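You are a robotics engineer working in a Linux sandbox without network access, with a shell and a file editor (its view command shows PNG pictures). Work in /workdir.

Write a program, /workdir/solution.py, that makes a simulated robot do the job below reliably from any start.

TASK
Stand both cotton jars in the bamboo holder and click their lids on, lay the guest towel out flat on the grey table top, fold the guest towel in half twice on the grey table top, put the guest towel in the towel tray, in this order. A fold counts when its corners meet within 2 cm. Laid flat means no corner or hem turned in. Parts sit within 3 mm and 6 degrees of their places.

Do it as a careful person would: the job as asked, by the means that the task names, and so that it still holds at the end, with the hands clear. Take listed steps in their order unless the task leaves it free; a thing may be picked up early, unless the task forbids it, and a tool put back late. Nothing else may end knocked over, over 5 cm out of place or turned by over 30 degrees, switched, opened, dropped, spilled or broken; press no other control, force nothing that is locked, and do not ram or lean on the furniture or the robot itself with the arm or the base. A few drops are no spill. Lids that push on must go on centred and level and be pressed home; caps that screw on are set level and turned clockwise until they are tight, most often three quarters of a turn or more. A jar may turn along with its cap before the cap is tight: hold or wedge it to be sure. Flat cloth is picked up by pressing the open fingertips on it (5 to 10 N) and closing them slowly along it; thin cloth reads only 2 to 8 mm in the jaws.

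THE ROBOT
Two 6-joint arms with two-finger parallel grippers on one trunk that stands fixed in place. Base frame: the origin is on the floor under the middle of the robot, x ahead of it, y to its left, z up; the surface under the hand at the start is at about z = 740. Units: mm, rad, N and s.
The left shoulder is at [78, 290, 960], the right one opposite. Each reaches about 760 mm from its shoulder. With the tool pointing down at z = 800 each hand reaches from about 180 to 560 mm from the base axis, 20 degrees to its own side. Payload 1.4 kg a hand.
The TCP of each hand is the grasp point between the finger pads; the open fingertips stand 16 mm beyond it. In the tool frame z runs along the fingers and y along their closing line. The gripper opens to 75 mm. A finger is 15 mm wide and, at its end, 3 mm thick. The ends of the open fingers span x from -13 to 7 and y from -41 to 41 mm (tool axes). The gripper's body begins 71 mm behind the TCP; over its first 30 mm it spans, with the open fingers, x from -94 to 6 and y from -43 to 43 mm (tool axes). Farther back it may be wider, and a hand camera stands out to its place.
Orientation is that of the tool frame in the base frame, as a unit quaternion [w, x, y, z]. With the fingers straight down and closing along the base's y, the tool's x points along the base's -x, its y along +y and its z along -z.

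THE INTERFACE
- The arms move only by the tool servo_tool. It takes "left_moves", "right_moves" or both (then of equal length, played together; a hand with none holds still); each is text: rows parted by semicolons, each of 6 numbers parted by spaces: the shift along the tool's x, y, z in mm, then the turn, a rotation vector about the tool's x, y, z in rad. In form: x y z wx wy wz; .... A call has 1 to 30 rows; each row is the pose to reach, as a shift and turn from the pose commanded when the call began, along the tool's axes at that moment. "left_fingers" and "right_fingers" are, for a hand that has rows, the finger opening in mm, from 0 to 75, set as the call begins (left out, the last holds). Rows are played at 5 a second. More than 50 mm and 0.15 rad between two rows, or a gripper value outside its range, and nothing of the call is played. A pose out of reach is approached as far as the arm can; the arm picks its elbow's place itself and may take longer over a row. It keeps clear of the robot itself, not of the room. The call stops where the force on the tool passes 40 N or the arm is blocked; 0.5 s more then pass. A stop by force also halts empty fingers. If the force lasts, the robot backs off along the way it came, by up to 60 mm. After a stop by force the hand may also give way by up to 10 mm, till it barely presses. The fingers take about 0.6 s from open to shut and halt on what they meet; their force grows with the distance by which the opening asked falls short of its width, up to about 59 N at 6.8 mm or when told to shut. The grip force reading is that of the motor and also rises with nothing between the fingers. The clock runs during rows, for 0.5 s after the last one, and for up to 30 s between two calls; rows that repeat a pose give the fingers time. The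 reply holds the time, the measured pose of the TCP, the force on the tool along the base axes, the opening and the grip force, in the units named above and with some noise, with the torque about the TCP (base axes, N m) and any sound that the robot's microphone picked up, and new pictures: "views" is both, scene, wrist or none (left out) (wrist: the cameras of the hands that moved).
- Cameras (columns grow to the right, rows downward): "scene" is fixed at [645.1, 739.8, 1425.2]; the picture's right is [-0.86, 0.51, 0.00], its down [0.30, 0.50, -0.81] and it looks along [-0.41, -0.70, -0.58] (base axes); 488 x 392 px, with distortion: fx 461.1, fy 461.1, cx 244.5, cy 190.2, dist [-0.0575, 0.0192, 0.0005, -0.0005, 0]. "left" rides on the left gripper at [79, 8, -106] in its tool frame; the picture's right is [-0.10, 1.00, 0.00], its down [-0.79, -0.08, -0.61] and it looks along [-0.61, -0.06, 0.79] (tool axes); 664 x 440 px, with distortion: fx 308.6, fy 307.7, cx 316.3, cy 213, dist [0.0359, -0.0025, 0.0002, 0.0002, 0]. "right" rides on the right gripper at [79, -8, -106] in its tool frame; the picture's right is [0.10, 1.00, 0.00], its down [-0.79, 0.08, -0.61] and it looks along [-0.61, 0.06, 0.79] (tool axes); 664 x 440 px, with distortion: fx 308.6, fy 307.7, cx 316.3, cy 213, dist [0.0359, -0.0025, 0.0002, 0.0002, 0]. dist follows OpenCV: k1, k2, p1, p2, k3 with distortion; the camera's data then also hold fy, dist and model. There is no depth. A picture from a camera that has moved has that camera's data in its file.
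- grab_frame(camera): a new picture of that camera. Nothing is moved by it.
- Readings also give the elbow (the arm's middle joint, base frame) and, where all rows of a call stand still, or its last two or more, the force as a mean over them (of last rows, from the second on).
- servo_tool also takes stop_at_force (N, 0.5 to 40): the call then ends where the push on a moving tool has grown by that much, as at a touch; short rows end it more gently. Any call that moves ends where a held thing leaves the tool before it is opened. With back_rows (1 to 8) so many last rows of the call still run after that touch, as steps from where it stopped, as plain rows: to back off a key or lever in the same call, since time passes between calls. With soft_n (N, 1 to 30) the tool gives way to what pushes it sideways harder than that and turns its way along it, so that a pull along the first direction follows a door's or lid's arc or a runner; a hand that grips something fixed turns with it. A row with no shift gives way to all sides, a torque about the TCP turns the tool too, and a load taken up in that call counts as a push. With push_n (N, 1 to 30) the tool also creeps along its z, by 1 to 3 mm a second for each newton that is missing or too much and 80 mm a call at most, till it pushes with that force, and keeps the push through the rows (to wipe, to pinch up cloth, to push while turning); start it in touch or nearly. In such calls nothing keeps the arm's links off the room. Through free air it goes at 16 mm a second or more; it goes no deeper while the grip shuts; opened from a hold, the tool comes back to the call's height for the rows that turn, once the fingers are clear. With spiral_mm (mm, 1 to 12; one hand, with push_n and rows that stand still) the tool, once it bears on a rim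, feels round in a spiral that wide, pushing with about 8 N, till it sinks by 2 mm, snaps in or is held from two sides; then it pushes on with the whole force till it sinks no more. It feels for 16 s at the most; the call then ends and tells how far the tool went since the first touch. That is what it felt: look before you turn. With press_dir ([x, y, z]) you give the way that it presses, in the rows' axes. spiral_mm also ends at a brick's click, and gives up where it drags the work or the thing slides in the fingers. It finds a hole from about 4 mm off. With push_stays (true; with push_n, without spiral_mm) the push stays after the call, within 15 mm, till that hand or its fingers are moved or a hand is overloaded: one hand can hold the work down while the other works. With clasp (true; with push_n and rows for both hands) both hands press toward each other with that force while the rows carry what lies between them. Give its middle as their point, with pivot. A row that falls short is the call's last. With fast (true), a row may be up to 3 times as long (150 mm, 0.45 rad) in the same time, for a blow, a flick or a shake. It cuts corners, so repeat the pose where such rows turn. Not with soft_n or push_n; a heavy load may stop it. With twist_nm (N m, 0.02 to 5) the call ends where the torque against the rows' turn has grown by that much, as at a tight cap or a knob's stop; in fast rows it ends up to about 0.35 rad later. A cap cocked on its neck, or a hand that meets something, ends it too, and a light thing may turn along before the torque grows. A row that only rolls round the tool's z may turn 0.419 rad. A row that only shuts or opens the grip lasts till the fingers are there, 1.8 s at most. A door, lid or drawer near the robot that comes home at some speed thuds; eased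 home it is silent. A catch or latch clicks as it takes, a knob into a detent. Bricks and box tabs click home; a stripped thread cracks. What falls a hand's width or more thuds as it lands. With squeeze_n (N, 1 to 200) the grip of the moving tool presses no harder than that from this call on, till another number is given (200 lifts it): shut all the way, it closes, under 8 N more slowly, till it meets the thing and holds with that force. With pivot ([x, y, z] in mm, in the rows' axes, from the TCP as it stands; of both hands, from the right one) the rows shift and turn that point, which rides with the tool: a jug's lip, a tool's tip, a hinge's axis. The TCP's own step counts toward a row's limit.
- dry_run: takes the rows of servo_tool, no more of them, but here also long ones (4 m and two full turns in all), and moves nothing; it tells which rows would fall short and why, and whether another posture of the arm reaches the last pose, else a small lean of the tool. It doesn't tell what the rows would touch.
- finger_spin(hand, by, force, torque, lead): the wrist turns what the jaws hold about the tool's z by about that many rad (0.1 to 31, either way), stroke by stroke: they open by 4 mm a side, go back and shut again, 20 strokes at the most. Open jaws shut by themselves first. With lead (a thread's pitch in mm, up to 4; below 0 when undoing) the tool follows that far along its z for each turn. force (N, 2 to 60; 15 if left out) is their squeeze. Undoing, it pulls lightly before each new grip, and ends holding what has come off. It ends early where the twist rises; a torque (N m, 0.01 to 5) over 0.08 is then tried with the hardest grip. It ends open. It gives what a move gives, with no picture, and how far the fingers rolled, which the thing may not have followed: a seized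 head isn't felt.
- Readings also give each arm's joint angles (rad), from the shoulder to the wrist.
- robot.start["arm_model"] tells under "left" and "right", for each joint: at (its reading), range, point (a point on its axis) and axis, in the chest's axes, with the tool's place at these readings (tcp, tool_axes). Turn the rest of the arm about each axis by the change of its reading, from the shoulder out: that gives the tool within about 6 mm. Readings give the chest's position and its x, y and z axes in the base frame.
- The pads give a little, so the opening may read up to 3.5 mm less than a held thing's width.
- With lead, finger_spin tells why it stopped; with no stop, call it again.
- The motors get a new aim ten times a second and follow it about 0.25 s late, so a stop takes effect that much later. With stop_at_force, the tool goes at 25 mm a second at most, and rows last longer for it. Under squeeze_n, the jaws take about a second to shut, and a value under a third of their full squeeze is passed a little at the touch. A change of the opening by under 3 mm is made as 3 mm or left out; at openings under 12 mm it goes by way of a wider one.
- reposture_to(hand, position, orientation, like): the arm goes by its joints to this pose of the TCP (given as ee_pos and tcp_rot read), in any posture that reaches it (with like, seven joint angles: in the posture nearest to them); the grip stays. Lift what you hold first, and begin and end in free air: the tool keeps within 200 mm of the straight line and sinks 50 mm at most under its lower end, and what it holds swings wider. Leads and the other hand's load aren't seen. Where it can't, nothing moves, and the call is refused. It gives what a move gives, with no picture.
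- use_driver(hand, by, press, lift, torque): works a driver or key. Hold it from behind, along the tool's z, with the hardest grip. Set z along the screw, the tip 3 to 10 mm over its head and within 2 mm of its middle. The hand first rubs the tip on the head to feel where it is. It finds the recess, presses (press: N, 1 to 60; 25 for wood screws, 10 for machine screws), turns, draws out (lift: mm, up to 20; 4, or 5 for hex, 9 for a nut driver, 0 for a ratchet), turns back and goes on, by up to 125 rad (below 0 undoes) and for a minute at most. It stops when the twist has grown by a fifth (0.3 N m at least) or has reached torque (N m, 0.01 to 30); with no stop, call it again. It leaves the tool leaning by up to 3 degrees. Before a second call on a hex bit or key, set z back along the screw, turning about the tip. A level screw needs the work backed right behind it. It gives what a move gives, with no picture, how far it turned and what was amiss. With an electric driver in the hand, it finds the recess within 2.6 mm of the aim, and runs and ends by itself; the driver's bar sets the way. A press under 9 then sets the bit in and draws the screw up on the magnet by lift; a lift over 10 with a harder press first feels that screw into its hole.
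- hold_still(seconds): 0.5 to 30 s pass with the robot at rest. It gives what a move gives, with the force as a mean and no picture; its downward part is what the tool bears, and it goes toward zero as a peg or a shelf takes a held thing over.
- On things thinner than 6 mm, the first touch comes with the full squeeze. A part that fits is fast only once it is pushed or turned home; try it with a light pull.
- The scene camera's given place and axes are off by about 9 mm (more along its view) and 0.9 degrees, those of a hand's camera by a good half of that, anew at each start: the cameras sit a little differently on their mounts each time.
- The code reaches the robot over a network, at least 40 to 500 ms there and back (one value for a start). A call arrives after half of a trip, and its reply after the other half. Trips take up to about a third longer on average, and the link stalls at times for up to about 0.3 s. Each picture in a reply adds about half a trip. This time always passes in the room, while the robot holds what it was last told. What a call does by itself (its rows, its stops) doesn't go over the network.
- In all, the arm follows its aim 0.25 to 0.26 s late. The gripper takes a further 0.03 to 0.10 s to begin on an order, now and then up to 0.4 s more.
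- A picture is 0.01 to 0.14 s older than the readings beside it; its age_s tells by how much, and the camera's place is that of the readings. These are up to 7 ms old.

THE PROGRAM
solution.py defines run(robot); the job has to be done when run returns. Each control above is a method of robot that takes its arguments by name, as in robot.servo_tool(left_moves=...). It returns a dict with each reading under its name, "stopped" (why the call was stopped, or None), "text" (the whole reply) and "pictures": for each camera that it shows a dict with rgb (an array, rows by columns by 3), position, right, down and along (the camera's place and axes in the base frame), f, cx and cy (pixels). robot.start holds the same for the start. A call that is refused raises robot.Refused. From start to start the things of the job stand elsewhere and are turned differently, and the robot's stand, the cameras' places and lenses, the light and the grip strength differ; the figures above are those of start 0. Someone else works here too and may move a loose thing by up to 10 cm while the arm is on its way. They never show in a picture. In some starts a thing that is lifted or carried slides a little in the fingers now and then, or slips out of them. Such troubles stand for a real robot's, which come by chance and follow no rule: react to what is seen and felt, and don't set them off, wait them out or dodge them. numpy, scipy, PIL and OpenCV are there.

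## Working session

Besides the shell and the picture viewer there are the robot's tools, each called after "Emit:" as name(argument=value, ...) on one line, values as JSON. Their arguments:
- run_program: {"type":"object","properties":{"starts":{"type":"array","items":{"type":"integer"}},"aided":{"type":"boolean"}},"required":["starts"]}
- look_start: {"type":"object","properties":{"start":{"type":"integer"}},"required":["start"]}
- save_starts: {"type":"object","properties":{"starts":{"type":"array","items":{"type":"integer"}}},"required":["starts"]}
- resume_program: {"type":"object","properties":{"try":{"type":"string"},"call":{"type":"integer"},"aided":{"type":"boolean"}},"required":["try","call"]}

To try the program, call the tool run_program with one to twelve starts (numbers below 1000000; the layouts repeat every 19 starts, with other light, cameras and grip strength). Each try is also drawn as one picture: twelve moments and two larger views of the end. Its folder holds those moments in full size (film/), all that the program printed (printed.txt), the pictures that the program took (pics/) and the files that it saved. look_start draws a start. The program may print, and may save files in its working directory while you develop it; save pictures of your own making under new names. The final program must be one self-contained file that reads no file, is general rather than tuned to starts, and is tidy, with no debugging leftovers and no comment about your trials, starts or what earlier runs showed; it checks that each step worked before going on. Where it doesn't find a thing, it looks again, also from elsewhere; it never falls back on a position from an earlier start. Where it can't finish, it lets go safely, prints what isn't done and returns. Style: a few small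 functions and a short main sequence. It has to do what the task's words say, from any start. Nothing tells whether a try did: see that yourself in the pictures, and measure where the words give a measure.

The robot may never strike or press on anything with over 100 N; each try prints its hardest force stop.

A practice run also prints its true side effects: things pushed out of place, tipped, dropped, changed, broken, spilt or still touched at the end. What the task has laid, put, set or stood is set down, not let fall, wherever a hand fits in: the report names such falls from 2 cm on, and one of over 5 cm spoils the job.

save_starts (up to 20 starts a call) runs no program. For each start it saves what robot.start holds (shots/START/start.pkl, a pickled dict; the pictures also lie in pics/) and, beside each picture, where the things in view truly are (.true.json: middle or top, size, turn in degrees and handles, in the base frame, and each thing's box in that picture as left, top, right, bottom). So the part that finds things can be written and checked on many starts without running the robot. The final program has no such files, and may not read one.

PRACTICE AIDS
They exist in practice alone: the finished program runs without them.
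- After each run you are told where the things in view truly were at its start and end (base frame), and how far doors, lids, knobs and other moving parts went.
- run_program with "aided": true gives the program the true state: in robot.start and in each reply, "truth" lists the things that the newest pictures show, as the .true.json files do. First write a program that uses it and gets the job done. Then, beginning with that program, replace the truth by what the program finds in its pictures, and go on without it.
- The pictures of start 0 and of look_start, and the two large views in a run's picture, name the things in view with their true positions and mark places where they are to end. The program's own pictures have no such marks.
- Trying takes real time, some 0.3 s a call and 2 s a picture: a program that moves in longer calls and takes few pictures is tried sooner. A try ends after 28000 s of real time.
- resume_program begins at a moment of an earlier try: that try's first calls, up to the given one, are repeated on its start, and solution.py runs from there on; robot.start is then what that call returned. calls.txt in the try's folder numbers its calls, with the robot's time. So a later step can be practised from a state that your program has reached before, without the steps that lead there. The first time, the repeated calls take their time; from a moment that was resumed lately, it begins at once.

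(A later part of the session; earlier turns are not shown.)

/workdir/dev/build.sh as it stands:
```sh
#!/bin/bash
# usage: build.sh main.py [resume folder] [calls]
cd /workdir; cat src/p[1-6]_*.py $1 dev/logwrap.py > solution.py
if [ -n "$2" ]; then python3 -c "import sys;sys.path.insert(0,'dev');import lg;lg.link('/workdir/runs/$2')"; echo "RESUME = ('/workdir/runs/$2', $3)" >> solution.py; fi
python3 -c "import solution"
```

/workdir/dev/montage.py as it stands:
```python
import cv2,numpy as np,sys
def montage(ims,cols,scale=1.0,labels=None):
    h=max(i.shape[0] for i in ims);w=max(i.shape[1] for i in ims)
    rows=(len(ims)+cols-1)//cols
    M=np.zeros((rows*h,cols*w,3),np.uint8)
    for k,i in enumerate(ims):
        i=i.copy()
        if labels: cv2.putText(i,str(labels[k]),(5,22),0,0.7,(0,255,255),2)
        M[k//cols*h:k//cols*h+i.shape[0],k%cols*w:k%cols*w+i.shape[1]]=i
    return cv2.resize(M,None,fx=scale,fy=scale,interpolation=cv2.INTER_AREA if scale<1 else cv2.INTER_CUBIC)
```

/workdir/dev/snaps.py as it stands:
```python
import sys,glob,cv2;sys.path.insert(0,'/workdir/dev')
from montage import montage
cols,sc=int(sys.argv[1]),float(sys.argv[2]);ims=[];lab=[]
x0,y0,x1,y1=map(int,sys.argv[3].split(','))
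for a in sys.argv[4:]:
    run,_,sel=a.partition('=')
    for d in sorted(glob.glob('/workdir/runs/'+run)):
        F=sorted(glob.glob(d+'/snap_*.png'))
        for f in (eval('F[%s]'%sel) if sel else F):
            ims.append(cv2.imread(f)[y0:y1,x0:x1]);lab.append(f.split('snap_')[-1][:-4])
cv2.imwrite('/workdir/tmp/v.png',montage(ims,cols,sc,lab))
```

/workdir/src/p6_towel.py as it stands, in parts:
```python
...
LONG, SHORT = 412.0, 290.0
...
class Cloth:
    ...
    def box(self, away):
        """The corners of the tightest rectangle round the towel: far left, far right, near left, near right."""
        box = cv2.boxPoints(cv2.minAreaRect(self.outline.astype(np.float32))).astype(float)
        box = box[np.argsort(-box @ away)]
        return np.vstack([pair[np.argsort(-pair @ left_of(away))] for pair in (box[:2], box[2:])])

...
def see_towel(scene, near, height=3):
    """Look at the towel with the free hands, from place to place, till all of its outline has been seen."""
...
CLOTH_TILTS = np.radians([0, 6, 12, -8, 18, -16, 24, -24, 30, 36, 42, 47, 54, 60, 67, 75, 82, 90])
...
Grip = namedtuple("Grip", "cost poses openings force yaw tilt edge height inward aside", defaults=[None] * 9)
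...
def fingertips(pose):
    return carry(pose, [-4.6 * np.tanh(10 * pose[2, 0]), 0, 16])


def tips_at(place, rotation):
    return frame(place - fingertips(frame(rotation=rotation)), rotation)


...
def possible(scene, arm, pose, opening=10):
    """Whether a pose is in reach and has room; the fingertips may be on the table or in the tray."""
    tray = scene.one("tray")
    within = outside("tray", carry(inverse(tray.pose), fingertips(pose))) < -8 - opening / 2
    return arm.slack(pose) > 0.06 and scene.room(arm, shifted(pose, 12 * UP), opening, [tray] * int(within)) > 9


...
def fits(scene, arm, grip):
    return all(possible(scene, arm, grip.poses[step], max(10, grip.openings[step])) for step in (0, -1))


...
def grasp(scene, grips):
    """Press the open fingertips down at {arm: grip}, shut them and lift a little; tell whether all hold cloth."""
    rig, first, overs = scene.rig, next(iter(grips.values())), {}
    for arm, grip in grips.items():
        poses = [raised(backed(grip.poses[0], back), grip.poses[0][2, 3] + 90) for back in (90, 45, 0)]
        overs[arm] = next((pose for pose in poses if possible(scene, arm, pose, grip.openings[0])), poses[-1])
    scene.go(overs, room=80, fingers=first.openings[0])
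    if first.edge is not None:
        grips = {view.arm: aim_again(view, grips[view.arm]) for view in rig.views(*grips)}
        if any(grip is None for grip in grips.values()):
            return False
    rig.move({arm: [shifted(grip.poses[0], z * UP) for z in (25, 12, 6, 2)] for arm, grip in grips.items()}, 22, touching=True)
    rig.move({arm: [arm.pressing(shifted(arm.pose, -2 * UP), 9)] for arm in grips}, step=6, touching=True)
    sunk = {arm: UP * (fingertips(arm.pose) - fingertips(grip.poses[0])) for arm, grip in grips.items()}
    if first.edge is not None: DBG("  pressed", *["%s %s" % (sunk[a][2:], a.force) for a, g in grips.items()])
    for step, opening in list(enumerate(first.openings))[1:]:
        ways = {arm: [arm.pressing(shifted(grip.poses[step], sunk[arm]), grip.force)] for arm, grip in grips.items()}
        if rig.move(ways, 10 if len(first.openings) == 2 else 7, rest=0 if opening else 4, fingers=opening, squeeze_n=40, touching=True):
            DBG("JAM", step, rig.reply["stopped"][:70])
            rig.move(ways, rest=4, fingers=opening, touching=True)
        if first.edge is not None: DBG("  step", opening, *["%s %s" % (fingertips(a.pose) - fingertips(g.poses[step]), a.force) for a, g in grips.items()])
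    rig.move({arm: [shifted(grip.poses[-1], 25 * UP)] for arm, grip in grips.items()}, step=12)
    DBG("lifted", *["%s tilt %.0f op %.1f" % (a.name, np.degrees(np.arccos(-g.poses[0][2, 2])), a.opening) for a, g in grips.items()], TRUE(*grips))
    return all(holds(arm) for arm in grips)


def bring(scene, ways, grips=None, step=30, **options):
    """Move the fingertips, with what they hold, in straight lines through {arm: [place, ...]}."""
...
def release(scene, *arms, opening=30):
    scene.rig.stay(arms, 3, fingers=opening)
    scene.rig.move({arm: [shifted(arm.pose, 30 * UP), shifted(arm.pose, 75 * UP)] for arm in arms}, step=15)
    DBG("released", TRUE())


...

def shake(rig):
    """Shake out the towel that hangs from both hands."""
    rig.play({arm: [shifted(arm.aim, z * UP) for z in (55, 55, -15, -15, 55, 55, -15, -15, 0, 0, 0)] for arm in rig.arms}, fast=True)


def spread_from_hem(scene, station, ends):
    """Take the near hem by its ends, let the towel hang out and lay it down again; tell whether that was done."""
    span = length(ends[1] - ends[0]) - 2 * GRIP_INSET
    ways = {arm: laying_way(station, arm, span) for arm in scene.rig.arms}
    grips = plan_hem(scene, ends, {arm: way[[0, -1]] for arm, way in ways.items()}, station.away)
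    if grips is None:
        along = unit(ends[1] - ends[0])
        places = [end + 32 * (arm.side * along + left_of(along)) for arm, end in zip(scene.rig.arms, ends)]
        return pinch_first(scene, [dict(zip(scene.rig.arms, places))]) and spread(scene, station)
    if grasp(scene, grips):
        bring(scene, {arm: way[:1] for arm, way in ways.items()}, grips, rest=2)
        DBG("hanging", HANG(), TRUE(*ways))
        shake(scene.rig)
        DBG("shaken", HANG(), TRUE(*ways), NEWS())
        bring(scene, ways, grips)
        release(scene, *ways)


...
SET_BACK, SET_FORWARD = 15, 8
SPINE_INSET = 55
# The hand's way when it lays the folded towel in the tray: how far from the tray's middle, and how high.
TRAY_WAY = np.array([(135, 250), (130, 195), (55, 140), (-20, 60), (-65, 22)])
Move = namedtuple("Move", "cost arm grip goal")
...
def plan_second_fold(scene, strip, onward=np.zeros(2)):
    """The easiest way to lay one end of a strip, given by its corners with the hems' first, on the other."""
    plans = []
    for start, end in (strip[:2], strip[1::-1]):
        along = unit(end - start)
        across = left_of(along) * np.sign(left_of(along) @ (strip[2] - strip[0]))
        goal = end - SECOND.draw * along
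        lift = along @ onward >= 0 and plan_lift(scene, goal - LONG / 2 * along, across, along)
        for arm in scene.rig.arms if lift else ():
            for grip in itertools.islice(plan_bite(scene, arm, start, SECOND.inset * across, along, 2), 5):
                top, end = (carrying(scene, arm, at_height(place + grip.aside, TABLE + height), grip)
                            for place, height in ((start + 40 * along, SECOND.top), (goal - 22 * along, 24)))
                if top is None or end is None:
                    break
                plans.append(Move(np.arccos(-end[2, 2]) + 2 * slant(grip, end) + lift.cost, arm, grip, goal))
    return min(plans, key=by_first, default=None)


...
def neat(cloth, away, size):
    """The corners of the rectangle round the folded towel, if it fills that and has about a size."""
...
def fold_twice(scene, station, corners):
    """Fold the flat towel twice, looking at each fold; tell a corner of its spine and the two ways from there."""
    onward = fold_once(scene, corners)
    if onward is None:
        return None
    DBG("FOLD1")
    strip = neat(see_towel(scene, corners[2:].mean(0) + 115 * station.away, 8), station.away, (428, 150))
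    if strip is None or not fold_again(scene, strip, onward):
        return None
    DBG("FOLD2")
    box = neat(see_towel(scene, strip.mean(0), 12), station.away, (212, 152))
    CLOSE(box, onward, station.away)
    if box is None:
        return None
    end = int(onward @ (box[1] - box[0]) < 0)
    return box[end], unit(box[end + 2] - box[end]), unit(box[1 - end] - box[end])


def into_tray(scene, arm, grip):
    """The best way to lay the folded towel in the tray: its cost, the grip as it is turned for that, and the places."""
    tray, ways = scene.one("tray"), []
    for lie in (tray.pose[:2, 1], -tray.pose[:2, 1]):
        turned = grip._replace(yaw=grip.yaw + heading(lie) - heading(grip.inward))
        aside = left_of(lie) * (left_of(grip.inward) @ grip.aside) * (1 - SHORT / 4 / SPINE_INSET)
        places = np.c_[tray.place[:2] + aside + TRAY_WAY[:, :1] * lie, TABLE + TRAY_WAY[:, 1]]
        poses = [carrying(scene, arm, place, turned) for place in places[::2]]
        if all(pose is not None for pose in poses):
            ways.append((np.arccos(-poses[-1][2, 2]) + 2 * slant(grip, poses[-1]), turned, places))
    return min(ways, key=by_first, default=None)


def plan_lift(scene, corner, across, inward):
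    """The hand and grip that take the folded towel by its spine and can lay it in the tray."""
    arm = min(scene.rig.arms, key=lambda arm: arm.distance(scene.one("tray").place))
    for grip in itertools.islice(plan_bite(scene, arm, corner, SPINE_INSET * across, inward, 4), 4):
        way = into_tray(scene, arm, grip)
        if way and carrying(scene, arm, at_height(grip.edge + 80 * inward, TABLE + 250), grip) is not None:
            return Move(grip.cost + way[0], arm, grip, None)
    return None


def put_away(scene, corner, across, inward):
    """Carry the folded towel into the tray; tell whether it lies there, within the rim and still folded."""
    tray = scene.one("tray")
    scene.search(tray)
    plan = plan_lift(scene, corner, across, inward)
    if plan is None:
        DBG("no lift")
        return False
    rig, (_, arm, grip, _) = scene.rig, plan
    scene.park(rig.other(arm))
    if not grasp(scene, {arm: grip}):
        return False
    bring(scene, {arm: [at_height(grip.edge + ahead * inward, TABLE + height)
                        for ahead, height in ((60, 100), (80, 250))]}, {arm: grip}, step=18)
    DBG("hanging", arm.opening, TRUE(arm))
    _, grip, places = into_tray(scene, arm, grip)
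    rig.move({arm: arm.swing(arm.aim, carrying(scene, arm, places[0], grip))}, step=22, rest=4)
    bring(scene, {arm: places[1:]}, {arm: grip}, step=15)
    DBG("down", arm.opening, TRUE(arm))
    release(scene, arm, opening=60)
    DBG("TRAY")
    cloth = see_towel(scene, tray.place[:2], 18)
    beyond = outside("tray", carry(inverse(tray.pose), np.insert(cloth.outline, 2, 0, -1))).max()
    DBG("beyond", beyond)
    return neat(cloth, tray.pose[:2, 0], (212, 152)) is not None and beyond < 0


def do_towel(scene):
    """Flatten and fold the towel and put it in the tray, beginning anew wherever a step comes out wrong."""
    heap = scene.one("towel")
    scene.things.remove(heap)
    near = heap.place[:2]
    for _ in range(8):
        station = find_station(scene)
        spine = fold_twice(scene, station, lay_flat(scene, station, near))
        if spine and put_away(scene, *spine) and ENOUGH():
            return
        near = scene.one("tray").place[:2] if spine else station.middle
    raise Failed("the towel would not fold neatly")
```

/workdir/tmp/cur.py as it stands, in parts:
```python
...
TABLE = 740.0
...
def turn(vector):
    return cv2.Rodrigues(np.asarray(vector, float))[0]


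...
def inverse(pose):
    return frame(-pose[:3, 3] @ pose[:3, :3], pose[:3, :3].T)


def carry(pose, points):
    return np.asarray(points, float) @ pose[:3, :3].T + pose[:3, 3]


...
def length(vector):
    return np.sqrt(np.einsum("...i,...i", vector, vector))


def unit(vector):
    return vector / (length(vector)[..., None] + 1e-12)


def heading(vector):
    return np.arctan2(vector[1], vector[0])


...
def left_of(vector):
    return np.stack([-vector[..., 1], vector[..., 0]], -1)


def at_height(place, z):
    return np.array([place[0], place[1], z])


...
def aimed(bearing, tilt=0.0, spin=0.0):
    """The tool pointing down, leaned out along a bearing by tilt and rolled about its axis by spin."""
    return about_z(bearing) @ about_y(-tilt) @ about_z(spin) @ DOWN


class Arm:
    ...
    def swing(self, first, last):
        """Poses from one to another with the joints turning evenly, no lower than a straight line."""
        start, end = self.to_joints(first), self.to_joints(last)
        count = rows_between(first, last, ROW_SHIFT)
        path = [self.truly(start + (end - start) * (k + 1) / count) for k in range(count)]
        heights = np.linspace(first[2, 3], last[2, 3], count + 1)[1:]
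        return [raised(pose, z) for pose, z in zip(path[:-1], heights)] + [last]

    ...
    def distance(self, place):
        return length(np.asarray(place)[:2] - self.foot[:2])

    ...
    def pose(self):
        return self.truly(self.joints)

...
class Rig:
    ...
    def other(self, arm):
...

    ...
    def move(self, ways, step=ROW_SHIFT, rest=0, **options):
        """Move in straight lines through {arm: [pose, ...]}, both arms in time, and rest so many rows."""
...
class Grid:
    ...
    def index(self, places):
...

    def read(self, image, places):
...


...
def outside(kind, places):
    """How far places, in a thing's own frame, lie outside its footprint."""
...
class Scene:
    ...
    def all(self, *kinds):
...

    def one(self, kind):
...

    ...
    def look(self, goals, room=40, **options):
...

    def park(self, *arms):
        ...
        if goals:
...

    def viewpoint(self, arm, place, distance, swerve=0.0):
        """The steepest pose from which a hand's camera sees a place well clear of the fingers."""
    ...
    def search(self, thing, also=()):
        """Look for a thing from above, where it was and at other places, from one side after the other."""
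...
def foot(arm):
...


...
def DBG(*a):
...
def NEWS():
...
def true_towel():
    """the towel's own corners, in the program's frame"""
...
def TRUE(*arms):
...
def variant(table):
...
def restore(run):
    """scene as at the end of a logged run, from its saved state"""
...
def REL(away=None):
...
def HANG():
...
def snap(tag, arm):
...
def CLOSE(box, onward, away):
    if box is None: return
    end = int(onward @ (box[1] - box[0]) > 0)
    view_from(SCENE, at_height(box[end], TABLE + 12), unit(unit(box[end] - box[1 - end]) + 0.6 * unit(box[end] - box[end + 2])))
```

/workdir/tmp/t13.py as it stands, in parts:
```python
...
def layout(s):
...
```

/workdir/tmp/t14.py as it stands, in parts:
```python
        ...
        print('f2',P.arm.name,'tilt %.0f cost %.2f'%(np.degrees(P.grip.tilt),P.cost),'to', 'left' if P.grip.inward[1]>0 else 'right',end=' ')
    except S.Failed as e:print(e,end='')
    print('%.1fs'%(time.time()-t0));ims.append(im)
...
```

```bash
cd /workdir; cp -r src tmp/src_ctx10; python3 - <<'EOF'
s=open('src/p6_towel.py').read()
a=s.index('def into_tray(');b=s.index('def do_towel(')
s=s[:a]+'''def plan_lift(scene, corner, across, inward):
    """The hand and pinch that take the folded towel near its open corner, and the poses that lay it in the tray.

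    The fingers lean forward there, so that the flap beyond them is not turned under.
    """
    tray, (deep, wide) = scene.one("tray"), PACKET_PINCH
    arm = min(scene.rig.arms, key=lambda arm: arm.distance(tray.place))
    place, aside = corner + deep * inward + wide * across, left_of(inward) @ across * (wide - SHORT / 4)
    for tilt in CLOTH_TILTS[:11]:
        plans = []
        for spin, lie in itertools.product((np.pi / 2, -np.pi / 2), (tray.pose[:2, 1], -tray.pose[:2, 1])):
            pinch = tips_at(at_height(place, TABLE + 9), aimed(heading(inward) + spin, tilt))
            grip = Grip(abs(tilt), [pinch] * 4, [75, 55, 35, 0], 9, heading(inward) + spin, tilt)
            leaning = turn(at_height(TRAY_ROLL * left_of(lie), 0)) @ aimed(heading(lie) + spin, tilt)
            way = [tips_at(at_height(tray.place[:2] + aside * left_of(lie) + ahead * lie, TABLE + height), leaning)
                   for ahead, height in TRAY_WAY]
            if fits(scene, arm, grip) and all(possible(scene, arm, pose) for pose in way):
                plans.append((-min(map(arm.slack, way + [pinch])), Move(abs(tilt), arm, grip, way)))
        if plans:
            return min(plans, key=by_first)[1]
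    return None


def put_away(scene, corner, across, inward):
    """Carry the folded towel into the tray; tell whether it lies there, within the rim and still folded."""
    tray = scene.one("tray")
    scene.search(tray)
    plan = plan_lift(scene, corner, across, inward)
    if plan is None:
        DBG("no lift")
        return False
    rig, (_, arm, grip, way) = scene.rig, plan
    scene.park(rig.other(arm))
    if not grasp(scene, {arm: grip}):
        return False
    place = fingertips(grip.poses[0])[:2]
    bring(scene, {arm: [at_height(place + ahead * inward, TABLE + height) for ahead, height in ((40, 100), (60, 215))]},
          {arm: grip}, step=18)
    DBG("hanging", arm.opening, REL())
    rig.move({arm: arm.swing(arm.aim, way[0])}, step=22, rest=4)
    rig.move({arm: way[1:]}, step=15)
    DBG("down", arm.opening, REL(), NEWS())
    release(scene, arm, opening=70)
    DBG("TRAY")
    cloth = see_towel(scene, tray.place[:2], 18)
    beyond = outside("tray", carry(inverse(tray.pose), np.insert(cloth.outline, 2, 0, -1))).max()
    DBG("beyond", beyond)
    return neat(cloth, tray.pose[:2, 0], (212, 152)) is not None and beyond < 0


'''+s[b:]
s=s.replace('''SPINE_INSET = 55
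''','''PACKET_PINCH, TRAY_ROLL = (55, 60), 0.6
''').replace("TRAY_WAY = np.array([(135, 250), (130, 195), (55, 140), (-20, 60), (-65, 22)])","TRAY_WAY = [(140, 215), (135, 160), (70, 115), (5, 70), (-35, 55), (-38, 30)]")
s=s.replace("plan_lift(scene, goal - LONG / 2 * along, across, along)","plan_lift(scene, goal, across, -along)")
s=s.replace('''    end = int(onward @ (box[1] - box[0]) < 0)
''','''    end = int(onward @ (box[1] - box[0]) > 0)
''').replace("tell a corner of its spine and the two ways from there","tell its open corner and the two ways from there")
a=s.index('def shake(');b=s.index('def spread_from_hem(')
s=s[:a]+s[b:]
s=s.replace('''        shake(scene.rig)
        DBG("shaken", HANG(), TRUE(*ways), NEWS())
''','')
open('src/p6_towel.py','w').write(s)
t=open('tmp/t14.py').read()
t=t.replace("    except S.Failed","        M=S.plan_lift(sc,P.goal,S.unit(P.grip.aside),-P.grip.inward);print('lift tilt %.0f'%np.degrees(M.grip.tilt),'outward' if sc.rig.arms[1].distance(M.goal[-1][:3,3])>sc.rig.arms[1].distance(M.goal[0][:3,3]) else 'inward',end=' ')\n    except S.Failed")
open('tmp/t14.py','w').write(t)
EOF
python3 tmp/t14.py
```

```text
0 station -5.824069041783124 [ 430. -130.] 0.0 f2 right tilt 18 cost 0.76 to right lift tilt -24 outward 2.0s
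1 there is no room on the table to lay the towel out22.1s
2 station -2.3400876396285284 [ 415. -130.] 0.0 f2 right tilt 18 cost 0.76 to right lift tilt -24 outward 1.6s
3 there is no room on the table to lay the towel out11.0s
4 station 14.518074170842503 [ 430. -130.] 0.0 f2 right tilt 0 cost 0.00 to left lift tilt 0 outward 1.6s
5 there is no room on the table to lay the towel out16.7s
6 there is no room on the table to lay the towel out17.1s
7 station -2.847839273731584 [ 415. -130.] 0.0 f2 right tilt 18 cost 0.76 to right lift tilt -24 outward 1.5s
8 there is no room on the table to lay the towel out10.4s
9 station 12.269967094511664 [445. -55.] 0.0 f2 right tilt 0 cost 0.00 to left lift tilt 0 outward 1.2s
10 there is no room on the table to lay the towel out18.6s
11 station 11.766552296197712 [430. -10.] 0.0 f2 right tilt 0 cost 0.16 to left lift tilt 0 outward 1.2s
12 station 4.593631401897863 [445.  35.] 0.0 f2 left tilt 6 cost 0.16 to right lift tilt 0 outward 1.4s
13 station 8.70839418179984 [ 430. -115.] 0.0 f2 right tilt 0 cost 0.00 to left lift tilt 0 outward 1.5s
14 station 17.203437123251103 [430. -85.] 0.0 f2 right tilt 0 cost 0.00 to left lift tilt 0 outward 1.2s
15 station -0.0902759888368898 [415.  65.] 0.0 f2 right tilt 12 cost 0.67 to left lift tilt 18 outward 1.1s
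16 station 1.8408020610782019 [ 430. -235.] 0.0 f2 right tilt 0 cost 0.00 to left lift tilt 0 outward 1.6s
17 station 21.653627358568322 [445.  20.] 0.0 f2 left tilt 6 cost 0.16 to right lift tilt 0 outward 1.4s
18 there is no room on the table to lay the towel out19.8s
```

```bash
cd /workdir; cat > tmp/t23.py <<'EOF'
import sys;sys.path.insert(0,'/workdir/tmp');from t13 import *
for s in (0,1,5,8,10,17):
    sc,tw=layout(s);arm=sc.rig.arms[1];tray=sc.one('tray');print(s,tray.place.round())
    for lie in (tray.pose[:2,1],-tray.pose[:2,1]):
      for spin in (np.pi/2,-np.pi/2):
        out=' %s spin %+d:'%('outward' if lie@(tray.place[:2]-arm.foot[:2])<0 else 'inward ',np.sign(spin))
        for tilt in (0,.3):
            for ahead,h in S.TRAY_WAY:
                out+=' '+''.join('#' if S.possible(sc,arm,S.tips_at(S.at_height(tray.place[:2]+ahead*lie,740+h),S.turn(S.at_height(r*S.left_of(lie),0))@S.aimed(S.heading(lie)+spin,tilt))) else '.' for r in (-.3,0,.3,.6))
            out+='  |'
        print(out)
EOF
python3 tmp/t23.py
```

```text
0 [ 388. -475.  740.]
 inward  spin +1: #... #... ##.. ###. .### .###  | .... .... .... ..#. .... ....  |
 inward  spin -1: #... #... ##.. ###. ###. ###.  | #... #... ##.. ###. #### ####  |
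 outward spin +1: .### #### #### #### #### ####  | #### #### #### #### #### ####  |
 outward spin -1: .... .... #... ##.. #### ####  | .... .... .... .... .... #...  |
1 [   9. -540.  740.]
 inward  spin +1: .... .... ...# .... .... ....  | .... .... .... .... .... ....  |
 inward  spin -1: ##.. ###. #### #### #### ####  | ##.. ###. #### #### #### ...#  |
 outward spin +1: ##.. ##.. #### #### #### ###.  | ##.. ##.. ###. #### ###. ###.  |
 outward spin -1: .... .... .... .... .... ....  | .... .... .... .... .... ....  |
5 [ 338. -325.  740.]
 inward  spin +1: ##.. ##.. ###. #### #### ####  | #... ##.. ###. #### #### ####  |
 inward  spin -1: #... ##.. ###. #### #### ####  | ##.. ##.. ###. #### #### ####  |
 outward spin +1: .##. ##.. #### #### #### ####  | .##. ##.. #### #### #### ####  |
 outward spin -1: .##. ##.. #### #### #### ####  | ..#. ##.. ###. #### #### ####  |
8 [  45. -504.  740.]
 inward  spin +1: .#.. .##. ..## ...# ...# ....  | .... .... .... .... .... ....  |
 inward  spin -1: ##.. ###. #### #### .### ..##  | ##.. ###. #### #### ..#. ....  |
 outward spin +1: ##.. ##.. .... ###. #### ###.  | ##.. .... #... ###. ###. #...  |
 outward spin -1: .... .... .... .... .... ....  | .... .... .... .... .... ....  |
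10 [ 338. -375.  740.]
 inward  spin +1: ##.. ##.. ###. #### #### ####  | #... ##.. ###. ###. .### .###  |
 inward  spin -1: #... ##.. ###. #### #### ####  | ##.. ##.. ###. #### #### ####  |
 outward spin +1: .### ###. #### #### #### ####  | ###. ###. #### #### #### ####  |
 outward spin -1: .##. ##.. #### #### #### ####  | .... #... ##.. ###. #### ####  |
17 [ 388. -375.  740.]
 inward  spin +1: #... ##.. ##.. ###. #### ####  | #... #... ##.. ###. ###. ####  |
 inward  spin -1: #... ##.. ##.. ###. #### ####  | #... ##.. ##.. ###. #### ####  |
 outward spin +1: .### #### #### #### #### ####  | #### ###. #### #### #### ####  |
 outward spin -1: .### #### #### #### #### ####  | .#.. ##.. ###. #### #### ####  |
```

```bash
cd /workdir; python3 - <<'EOF'
s=open('src/p6_towel.py').read()
a=s.index('def plan_lift(');b=s.index('def put_away(')
s=s[:a]+'''def into_tray(scene, arm, lie, spin, tilt, aside):
    """The poses that lay the hanging towel in the tray, or None; the fingers lean so that its flap is not turned under."""
    middle, way = scene.one("tray").place[:2] + aside * left_of(lie), []
    for ahead, height, least in TRAY_WAY:
        poses = (tips_at(at_height(middle + ahead * lie, TABLE + height),
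                         turn(at_height(lean * left_of(lie), 0)) @ aimed(heading(lie) + spin, tilt))
                 for lean in np.arange(TRAY_LEAN, least - 0.01, -0.3))
        way.append(next((pose for pose in poses if possible(scene, arm, pose)), None))
        if way[-1] is None:
            return None
    return way


def plan_lift(scene, corner, across, inward):
    """The hand and pinch that take the folded towel near its open corner, and their way into the tray."""
    tray, (deep, wide) = scene.one("tray"), PACKET_PINCH
    arm = min(scene.rig.arms, key=lambda arm: arm.distance(tray.place))
    place, aside = corner + deep * inward + wide * across, left_of(inward) @ across * (wide - SHORT / 4)
    lies = sorted((tray.pose[:2, 1], -tray.pose[:2, 1]), key=lambda lie: lie @ (tray.place - arm.foot)[:2])
    for tilt, spin in itertools.product(CLOTH_TILTS[:11], (np.pi / 2, -np.pi / 2)):
        pinch = tips_at(at_height(place, TABLE + 9), aimed(heading(inward) + spin, tilt))
        grip = Grip(abs(tilt), [pinch] * 4, [75, 55, 35, 0], 9, heading(inward) + spin, tilt)
        for lie in lies if fits(scene, arm, grip) else ():
            way = into_tray(scene, arm, lie, spin, tilt, aside)
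            if way:
                return Move(abs(tilt), arm, grip, way)
    return None


'''+s[b:]
s=s.replace("PACKET_PINCH, TRAY_ROLL = (55, 60), 0.6","PACKET_PINCH, TRAY_LEAN = (55, 60), 0.6")
s=s.replace("TRAY_WAY = [(140, 215), (135, 160), (70, 115), (5, 70), (-35, 55), (-38, 30)]","TRAY_WAY = [(140, 215, -0.3), (135, 160, -0.3), (70, 115, 0), (5, 70, 0.3), (-35, 55, 0.6), (-38, 30, 0.6)]")
open('src/p6_towel.py','w').write(s)
EOF
python3 tmp/t14.py
```

```text
0 station -5.319040618683042 [ 445. -130.] 0.0 f2 right tilt 24 cost 0.66 to right lift tilt 12 inward 1.6s
1 station -8.131914561292195 [ 400. -265.] 0.0 f2 right tilt 0 cost 0.00 to right lift tilt 0 inward 1.4s
2 station -2.3400876396285284 [ 415. -130.] 0.0 f2 right tilt 18 cost 0.55 to right lift tilt 12 inward 1.5s
3 there is no room on the table to lay the towel out9.3s
4 station 14.518074170842503 [ 430. -130.] 0.0 f2 right tilt 0 cost 0.00 to left lift tilt 0 outward 1.4s
5 station -3.536536997685402 [415.  20.] 0.0 f2 left tilt 0 cost 0.00 to right lift tilt 0 outward 1.1s
6 station 15.823183136861749 [430. 110.] 0.0 f2 left tilt 0 cost 0.21 to right lift tilt 12 outward 1.3s
7 station -2.847839273731584 [ 415. -130.] 0.0 f2 right tilt 18 cost 0.55 to right lift tilt 12 inward 1.2s
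8 station -19.701149508313918 [ 430. -400.] 10.0 f2 right tilt 0 cost 0.00 to right lift tilt 0 inward 1.9s
9 station 12.269967094511664 [445. -55.] 0.0 f2 right tilt 0 cost 0.00 to left lift tilt 0 outward 1.3s
10 station -0.9437837946038986 [430. -25.] 0.0 f2 left tilt 18 cost 0.36 to right lift tilt 0 outward 1.2s
11 station 11.766552296197712 [430. -10.] 0.0 f2 right tilt 0 cost 0.16 to left lift tilt 0 outward 1.5s
12 station 4.593631401897863 [445.  35.] 0.0 f2 left tilt 6 cost 0.16 to right lift tilt 0 outward 1.6s
13 station 8.70839418179984 [ 430. -115.] 0.0 f2 right tilt 0 cost 0.00 to left lift tilt 0 outward 1.3s
14 station 17.203437123251103 [430. -85.] 0.0 f2 right tilt 0 cost 0.00 to left lift tilt 0 outward 1.1s
15 station -0.0902759888368898 [415.  65.] 0.0 f2 left tilt 0 cost 0.52 to right lift tilt 30 inward 1.3s
16 station 1.8408020610782019 [ 430. -235.] 0.0 f2 right tilt 0 cost 0.00 to left lift tilt 0 outward 1.2s
17 station 21.653627358568322 [445.  20.] 0.0 f2 left tilt 6 cost 0.16 to right lift tilt 0 outward 1.2s
18 station 16.313095267028537 [430. 110.] 0.0 f2 left tilt 0 cost 0.21 to right lift tilt 12 outward 1.4s
```

```bash
cd /workdir; cat > dev/e33.py <<'EOF'
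def packet(near):
    cloth = see_towel(SCENE, near, 14); box = cloth.box(np.array([1., 0])); T = true_towel()[0][:, :2].mean(0)
    k = length(box - T).argmin(); others = [j for j in np.argsort(length(box - box[k]))][1:3]
    return box[k], unit(box[others[0]] - box[k]), unit(box[others[1]] - box[k])
def run(robot):
    rig, scene = restore('052_start28'); near = np.array([420., -70])
    for k in range(4):
        print(put_away(scene, *packet(near)), REL()); near = scene.one('tray').place[:2]; snap('e', rig.arms[1])
EOF
rm -rf tmp/queue; mkdir tmp/queue; dev/build.sh dev/e33.py
```

```text
(no output)
```

Emit:
resume_program(try="052_start28", call=146, aided=true)

```text
start 28: the program ran to its end; ended at 518 s after 82 calls; force stops 0; side effects: none; picture: runs/058_start28/film.png
truly, at the start (base frame, mm): bamboo holder middle [525.0, 292.0, 750.0], turned -91.0 degrees; cotton bud jar middle [339.0, 170.0, 775.0], turned 154.0 degrees; cotton pad jar middle [630.0, 260.0, 775.0], turned 59.0 degrees; bamboo lid middle [412.0, 359.0, 754.0], turned -68.0 degrees; bamboo lid middle [436.0, 237.0, 754.0], turned -45.0 degrees; guest towel middle [453.0, -78.0, 759.0], its own corners [[406.0, -113.0, 743.0], [519.0, -169.0, 743.0], [523.0, 89.0, 743.0], [333.0, -101.0, 762.0]], 35% lying open; grey table top top [588.0, -50.0, 740.0], turned -90.0 degrees; tray top [438.0, -425.0, 746.0], turned -90.0 degrees
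truly, at the end (base frame, mm): bamboo holder middle [525.0, 291.0, 750.0], turned -91.0 degrees; cotton bud jar middle [526.0, 333.0, 783.0], turned -177.0 degrees; cotton pad jar middle [523.0, 247.0, 783.0], turned 56.0 degrees; bamboo lid middle [523.0, 247.0, 826.0], turned -84.0 degrees; bamboo lid middle [526.0, 333.0, 826.0], turned -31.0 degrees; guest towel middle [420.0, -432.0, 759.0], its own corners [[516.0, -378.0, 749.0], [524.0, -381.0, 750.0], [536.0, -384.0, 749.0], [490.0, -376.0, 795.0]], 27% lying open; grey table top top [588.0, -50.0, 740.0], turned -90.0 degrees; tray top [438.0, -425.0, 746.0], turned -90.0 degrees; towel tray middle [438.0, -425.0, 752.0], turned -90.0 degrees
True REL [[0,0,9],[2,1,15],[4,5,20],[-6,19,21]] short 2 17 long 4 20 diag 6 20 open 0.26
True REL [[0,0,9],[9,1,13],[20,-1,14],[5,13,25]] short 9 21 long 11 14 diag 20 13 open 0.28
False REL [[0,0,10],[1,-1,16],[11,-7,14],[-53,27,67]] short 1 72 long 12 59 diag 13 61 open 0.26
True REL [[0,0,9],[8,-3,10],[20,-6,9],[-26,2,55]] short 9 47 long 12 26 diag 21 34 open 0.27
calls 83 clock None real 497
```

```bash
cd /workdir; grep -E "lifted|hanging|down|beyond|box" runs/058_start28/dbg.txt | cut -c1-170;  python3 dev/snaps.py 2 0.8 0,0,664,440 '058_start28'
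```

```text
[13] lifted right tilt 0 op 16.0 [[489,-127,745],[488,-132,753],[489,-140,756],[487,-147,768]] 0.18 r[440,-118,771]
[14] hanging 16.0 REL [[0,0,188],[-1,-5,196],[0,-13,198],[-4,-23,209]] short 5 11 long 8 23 diag 13 18 open 0.11
[17] down 15.6 REL [[0,0,13],[-2,1,21],[2,3,26],[-7,13,44]] short 2 13 long 4 15 diag 4 13 open 0.19 
[21] beyond -3.9
[21] box [[348.0, -358.0], [574.0, -354.0], [351.0, -514.0], [577.0, -511.0]] [226.  156.4] fill 0.89 REL [[0,0,9],[2,1,15],[4,5,20],[-6,19,21]] short 2 17 long 4 20 diag
[34] lifted right tilt 0 op 14.0 [[529,-371,766],[529,-375,778],[536,-375,773],[527,-364,829]] 0.23 r[521,-414,770]
[35] hanging 14.0 REL [[0,0,207],[-1,-3,219],[6,-3,215],[-9,12,267]] short 3 21 long 7 15 diag 7 17 open 0.08
[37] down 13.6 REL [[0,0,33],[-8,-4,43],[-1,-5,46],[-74,-1,70]] short 9 73 long 7 74 diag 5 66 open 0.22 
[41] beyond -29.8
[41] box [[329.0, -341.0], [554.0, -363.0], [314.0, -499.0], [539.0, -521.0]] [225.9 158. ] fill 0.89 REL [[0,0,9],[9,1,13],[20,-1,14],[5,13,25]] short 9 21 long 11 14 di
[54] lifted right tilt 0 op 14.4 [[495,-375,770],[501,-375,772],[507,-377,768],[495,-362,826]] 0.22 r[491,-413,772]
[55] hanging 14.4 REL [[-12,1,211],[-6,2,213],[0,0,209],[-11,15,266]] short 6 19 long 6 14 diag 12 14 open 0.09
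[57] down 14.0 REL [[0,0,34],[-3,0,44],[7,0,40],[-65,0,68]] short 3 72 long 10 65 diag 7 62 open 0.21 
[61] beyond -12.1
[61] box [[356.0, -318.0], [574.0, -373.0], [316.0, -482.0], [534.0, -536.0]] [224.6 168.3] fill 0.83 REL [[0,0,10],[1,-1,16],[11,-7,14],[-53,27,67]] short 1 72 long 12 5
[74] lifted right tilt 0 op 12.8 [[516,-382,763],[517,-385,774],[523,-389,766],[479,-397,805]] 0.23 r[502,-417,772]
[75] hanging 12.8 REL [[0,0,204],[0,-3,215],[6,-7,207],[-39,-14,245]] short 3 46 long 7 41 diag 9 41 open 0.09
[77] down 12.0 REL [[0,0,28],[-6,-3,39],[3,-5,37],[-53,-20,45]] short 7 58 long 9 57 diag 6 50 open 0.22 
[81] beyond -21.4
[81] box [[326.0, -350.0], [540.0, -376.0], [307.0, -502.0], [522.0, -528.0]] [216.  153.1] fill 0.93 REL [[0,0,9],[8,-3,10],[20,-6,9],[-26,2,55]] short 9 47 long 12 26 d
```

View /workdir/tmp/v.png

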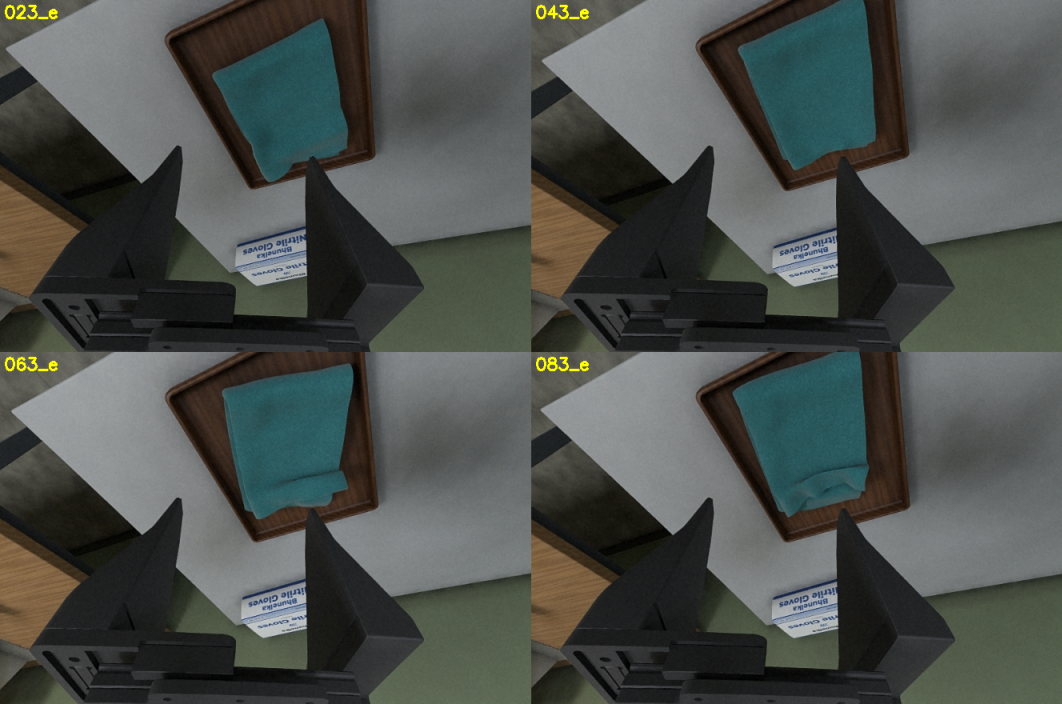

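```bash
cd /workdir; python3 - <<'EOF'
s=open('src/p6_towel.py').read()
s=s.replace("grip = Grip(abs(tilt), [pinch] * 4, [75, 55, 35, 0], 9,","grip = Grip(abs(tilt), [pinch] * len(PACKET_OPENINGS), PACKET_OPENINGS, PACKET_FORCE,")
s=s.replace("PACKET_PINCH, TRAY_LEAN = (55, 60), 0.6","PACKET_PINCH, TRAY_LEAN = (55, 60), 0.6\nPACKET_OPENINGS, PACKET_FORCE = [75, 55, 35, 0], 9\nCLOTH_SQUEEZE = 40")
s=s.replace("squeeze_n=40","squeeze_n=CLOTH_SQUEEZE")
open('src/p6_towel.py','w').write(s)
EOF
cat > dev/e34.py <<'EOF'
def packet():
    box = np.array(BOX, float); T = true_towel()[0][:, :2].mean(0)
    k = length(box - T).argmin(); others = [j for j in np.argsort(length(box - box[k]))][1:3]
    return box[k], unit(box[others[0]] - box[k]), unit(box[others[1]] - box[k])
class Done(Exception): pass
def see_towel(*a): raise Done
def run(robot):
    rig, scene = restore(RUN); globals().update(variant(VARIANTS)); scene.search = lambda t: None; arm = rig.arms[1]
    try: put_away(scene, *packet())
    except Done: pass
    scene.look({arm: scene.viewpoint(arm, scene.one('tray').place + [40, 0, 0], 260)}, room=60, fingers=75); snap('e', arm)
    DBG('TRAY', REL())
RUN, BOX = '052_start28', [[508.0, 37.0], [500.0, -177.0], [347.0, 43.0], [339.0, -171.0]]
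V = lambda a, b, ws, sq: dict(PACKET_PINCH=(a, b), PACKET_OPENINGS=ws, CLOTH_SQUEEZE=sq)
VARIANTS = [V(55, 38, [75, 55, 35, 0], 40), V(50, 60, [58, 38, 0], 10), V(50, 38, [58, 38, 0], 10), V(58, 60, [75, 55, 35, 0], 10)]
EOF
rm -rf tmp/queue; mkdir tmp/queue; dev/build.sh dev/e34.py
```

```text
(no output)
```

Emit:
resume_program(try="052_start28", call=146, aided=true)

```text
start 28: the program ran to its end; ended at 374 s after 19 calls; force stops 0; side effects: none; picture: runs/059_start28/film.png
truly, at the start (base frame, mm): bamboo holder middle [525.0, 292.0, 750.0], turned -91.0 degrees; cotton bud jar middle [339.0, 170.0, 775.0], turned 154.0 degrees; cotton pad jar middle [630.0, 260.0, 775.0], turned 59.0 degrees; bamboo lid middle [412.0, 359.0, 754.0], turned -68.0 degrees; bamboo lid middle [436.0, 237.0, 754.0], turned -45.0 degrees; guest towel middle [453.0, -78.0, 759.0], its own corners [[406.0, -113.0, 743.0], [519.0, -169.0, 743.0], [523.0, 89.0, 743.0], [333.0, -101.0, 762.0]], 35% lying open; grey table top top [588.0, -50.0, 740.0], turned -90.0 degrees; tray top [438.0, -425.0, 746.0], turned -90.0 degrees
truly, at the end (base frame, mm): bamboo holder middle [525.0, 291.0, 750.0], turned -91.0 degrees; cotton bud jar middle [526.0, 333.0, 783.0], turned -177.0 degrees; cotton pad jar middle [523.0, 247.0, 783.0], turned 56.0 degrees; bamboo lid middle [523.0, 247.0, 826.0], turned -84.0 degrees; bamboo lid middle [526.0, 333.0, 826.0], turned -31.0 degrees; guest towel middle [421.0, -412.0, 765.0], its own corners [[388.0, -345.0, 749.0], [495.0, -380.0, 749.0], [546.0, -397.0, 749.0], [539.0, -383.0, 755.0]], 24% lying open; grey table top top [588.0, -50.0, 740.0], turned -90.0 degrees; tray top [438.0, -425.0, 746.0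], turned -90.0 degrees; towel tray middle [438.0, -425.0, 752.0], turned -90.0 degrees; box of nitrile gloves middle [838.0, -550.0, 773.0], turned -84.0 degrees
variant 0 {'PACKET_PINCH': (55, 38), 'PACKET_OPENINGS': [75, 55, 35, 0], 'CLOTH_SQUEEZE': 40}
calls 20 clock None real 109
```

Emit:
resume_program(try="052_start28", call=146, aided=true)

```text
start 28: the program ran to its end; ended at 369 s after 16 calls; force stops 0; side effects: none; picture: runs/060_start28/film.png
truly, at the start (base frame, mm): bamboo holder middle [525.0, 292.0, 750.0], turned -91.0 degrees; cotton bud jar middle [339.0, 170.0, 775.0], turned 154.0 degrees; cotton pad jar middle [630.0, 260.0, 775.0], turned 59.0 degrees; bamboo lid middle [412.0, 359.0, 754.0], turned -68.0 degrees; bamboo lid middle [436.0, 237.0, 754.0], turned -45.0 degrees; guest towel middle [453.0, -78.0, 759.0], its own corners [[406.0, -113.0, 743.0], [519.0, -169.0, 743.0], [523.0, 89.0, 743.0], [333.0, -101.0, 762.0]], 35% lying open; grey table top top [588.0, -50.0, 740.0], turned -90.0 degrees; tray top [438.0, -425.0, 746.0], turned -90.0 degrees
truly, at the end (base frame, mm): bamboo holder middle [525.0, 291.0, 750.0], turned -91.0 degrees; cotton bud jar middle [526.0, 333.0, 783.0], turned -177.0 degrees; cotton pad jar middle [523.0, 247.0, 783.0], turned 56.0 degrees; bamboo lid middle [523.0, 247.0, 826.0], turned -84.0 degrees; bamboo lid middle [526.0, 333.0, 826.0], turned -31.0 degrees; guest towel middle [405.0, -399.0, 764.0], its own corners [[429.0, -281.0, 744.0], [484.0, -359.0, 749.0], [514.0, -375.0, 749.0], [538.0, -381.0, 752.0]], 31% lying open; grey table top top [588.0, -50.0, 740.0], turned -90.0 degrees; tray top [438.0, -425.0, 746.0], turned -90.0 degrees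; towel tray middle [438.0, -425.0, 752.0], turned -90.0 degrees; box of nitrile gloves middle [838.0, -550.0, 773.0], turned -84.0 degrees
variant 1 {'PACKET_PINCH': (50, 60), 'PACKET_OPENINGS': [58, 38, 0], 'CLOTH_SQUEEZE': 10}
calls 17 clock None real 88
```

Emit:
resume_program(try="052_start28", call=146, aided=true)

```text
start 28: the program ran to its end; ended at 370 s after 16 calls; force stops 0; side effects: none; picture: runs/061_start28/film.png
truly, at the start (base frame, mm): bamboo holder middle [525.0, 292.0, 750.0], turned -91.0 degrees; cotton bud jar middle [339.0, 170.0, 775.0], turned 154.0 degrees; cotton pad jar middle [630.0, 260.0, 775.0], turned 59.0 degrees; bamboo lid middle [412.0, 359.0, 754.0], turned -68.0 degrees; bamboo lid middle [436.0, 237.0, 754.0], turned -45.0 degrees; guest towel middle [453.0, -78.0, 759.0], its own corners [[406.0, -113.0, 743.0], [519.0, -169.0, 743.0], [523.0, 89.0, 743.0], [333.0, -101.0, 762.0]], 35% lying open; grey table top top [588.0, -50.0, 740.0], turned -90.0 degrees; tray top [438.0, -425.0, 746.0], turned -90.0 degrees
truly, at the end (base frame, mm): bamboo holder middle [525.0, 291.0, 750.0], turned -91.0 degrees; cotton bud jar middle [526.0, 333.0, 783.0], turned -177.0 degrees; cotton pad jar middle [523.0, 247.0, 783.0], turned 56.0 degrees; bamboo lid middle [523.0, 247.0, 826.0], turned -84.0 degrees; bamboo lid middle [526.0, 333.0, 826.0], turned -31.0 degrees; guest towel middle [398.0, -342.0, 760.0], its own corners [[468.0, -212.0, 746.0], [448.0, -242.0, 743.0], [518.0, -380.0, 749.0], [529.0, -396.0, 764.0]], 37% lying open; grey table top top [588.0, -50.0, 740.0], turned -90.0 degrees; tray top [438.0, -425.0, 746.0], turned -90.0 degrees; towel tray middle [438.0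, -425.0, 752.0], turned -90.0 degrees; box of nitrile gloves middle [838.0, -550.0, 773.0], turned -84.0 degrees
variant 2 {'PACKET_PINCH': (50, 38), 'PACKET_OPENINGS': [58, 38, 0], 'CLOTH_SQUEEZE': 10}
calls 17 clock None real 84
```

Emit:
resume_program(try="052_start28", call=146, aided=true)

```text
start 28: the program ran to its end; ended at 349 s after 11 calls; force stops 0; side effects: none; picture: runs/062_start28/film.png
truly, at the start (base frame, mm): bamboo holder middle [525.0, 292.0, 750.0], turned -91.0 degrees; cotton bud jar middle [339.0, 170.0, 775.0], turned 154.0 degrees; cotton pad jar middle [630.0, 260.0, 775.0], turned 59.0 degrees; bamboo lid middle [412.0, 359.0, 754.0], turned -68.0 degrees; bamboo lid middle [436.0, 237.0, 754.0], turned -45.0 degrees; guest towel middle [453.0, -78.0, 759.0], its own corners [[406.0, -113.0, 743.0], [519.0, -169.0, 743.0], [523.0, 89.0, 743.0], [333.0, -101.0, 762.0]], 35% lying open; grey table top top [588.0, -50.0, 740.0], turned -90.0 degrees; tray top [438.0, -425.0, 746.0], turned -90.0 degrees
truly, at the end (base frame, mm): bamboo holder middle [525.0, 291.0, 750.0], turned -91.0 degrees; cotton bud jar middle [526.0, 333.0, 783.0], turned -177.0 degrees; cotton pad jar middle [523.0, 247.0, 783.0], turned 56.0 degrees; bamboo lid middle [523.0, 247.0, 826.0], turned -84.0 degrees; bamboo lid middle [526.0, 333.0, 826.0], turned -31.0 degrees; guest towel middle [426.0, -87.0, 753.0], its own corners [[487.0, -185.0, 743.0], [484.0, -191.0, 748.0], [487.0, -193.0, 754.0], [488.0, -188.0, 760.0]], 27% lying open; grey table top top [588.0, -50.0, 740.0], turned -90.0 degrees; tray top [438.0, -425.0, 746.0], turned -90.0 degrees; towel tray middle [438.0, -425.0, 752.0], turned -90.0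 degrees; box of nitrile gloves middle [838.0, -550.0, 773.0], turned -84.0 degrees
variant 3 {'PACKET_PINCH': (58, 60), 'PACKET_OPENINGS': [75, 55, 35, 0], 'CLOTH_SQUEEZE': 10}
calls 12 clock None real 43
```

```bash
cd /workdir; grep -h -E "hanging|down|TRAY R" runs/0{59,60,61,62}_start28/dbg.txt | cut -c1-150;  python3 dev/snaps.py 2 1 100,0,564,340 059_start28 '06[0-2]_start28'
```

```text
[10] hanging 12.0 REL [[0,0,160],[-21,7,181],[-14,8,189],[-13,5,199]] short 22 3 long 7 14 diag 16 8 open 0.13
[13] down 11.2 REL [[-98,38,9],[0,0,8],[1,17,25],[0,18,33]] short 105 1 long 17 100 diag 101 18 open 0.21 
[19] TRAY REL [[0,0,9],[107,-36,9],[158,-53,9],[151,-39,15]] short 113 16 long 54 156 diag 166 44 open 0.24
[8] hanging 15.6 REL [[0,0,5],[15,124,198],[18,118,201],[8,108,212]] short 125 14 long 7 108 diag 119 17 open 0.18
[11] down 9.6 REL [[0,0,3],[67,-83,18],[84,-92,27],[75,-87,40]] short 107 10 long 19 115 diag 125 9 open 0.28 
[16] TRAY REL [[0,0,4],[55,-78,9],[84,-94,9],[108,-101,12]] short 95 25 long 34 148 diag 127 58 open 0.31
[8] hanging 14.8 REL [[0,0,7],[-1,-3,13],[19,115,179],[19,106,191]] short 3 9 long 120 108 diag 116 111 open 0.20
[11] down 10.4 REL [[19,30,6],[0,0,3],[55,-119,14],[49,-120,28]] short 36 6 long 132 153 diag 154 130 open 0.34 
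[16] TRAY REL [[20,30,6],[0,0,3],[69,-138,9],[80,-154,24]] short 36 19 long 155 194 diag 175 174 open 0.37
[11] TRAY REL [[0,0,3],[-3,-6,8],[0,-8,14],[1,-3,20]] short 7 5 long 4 3 diag 8 5 open 0.27
```

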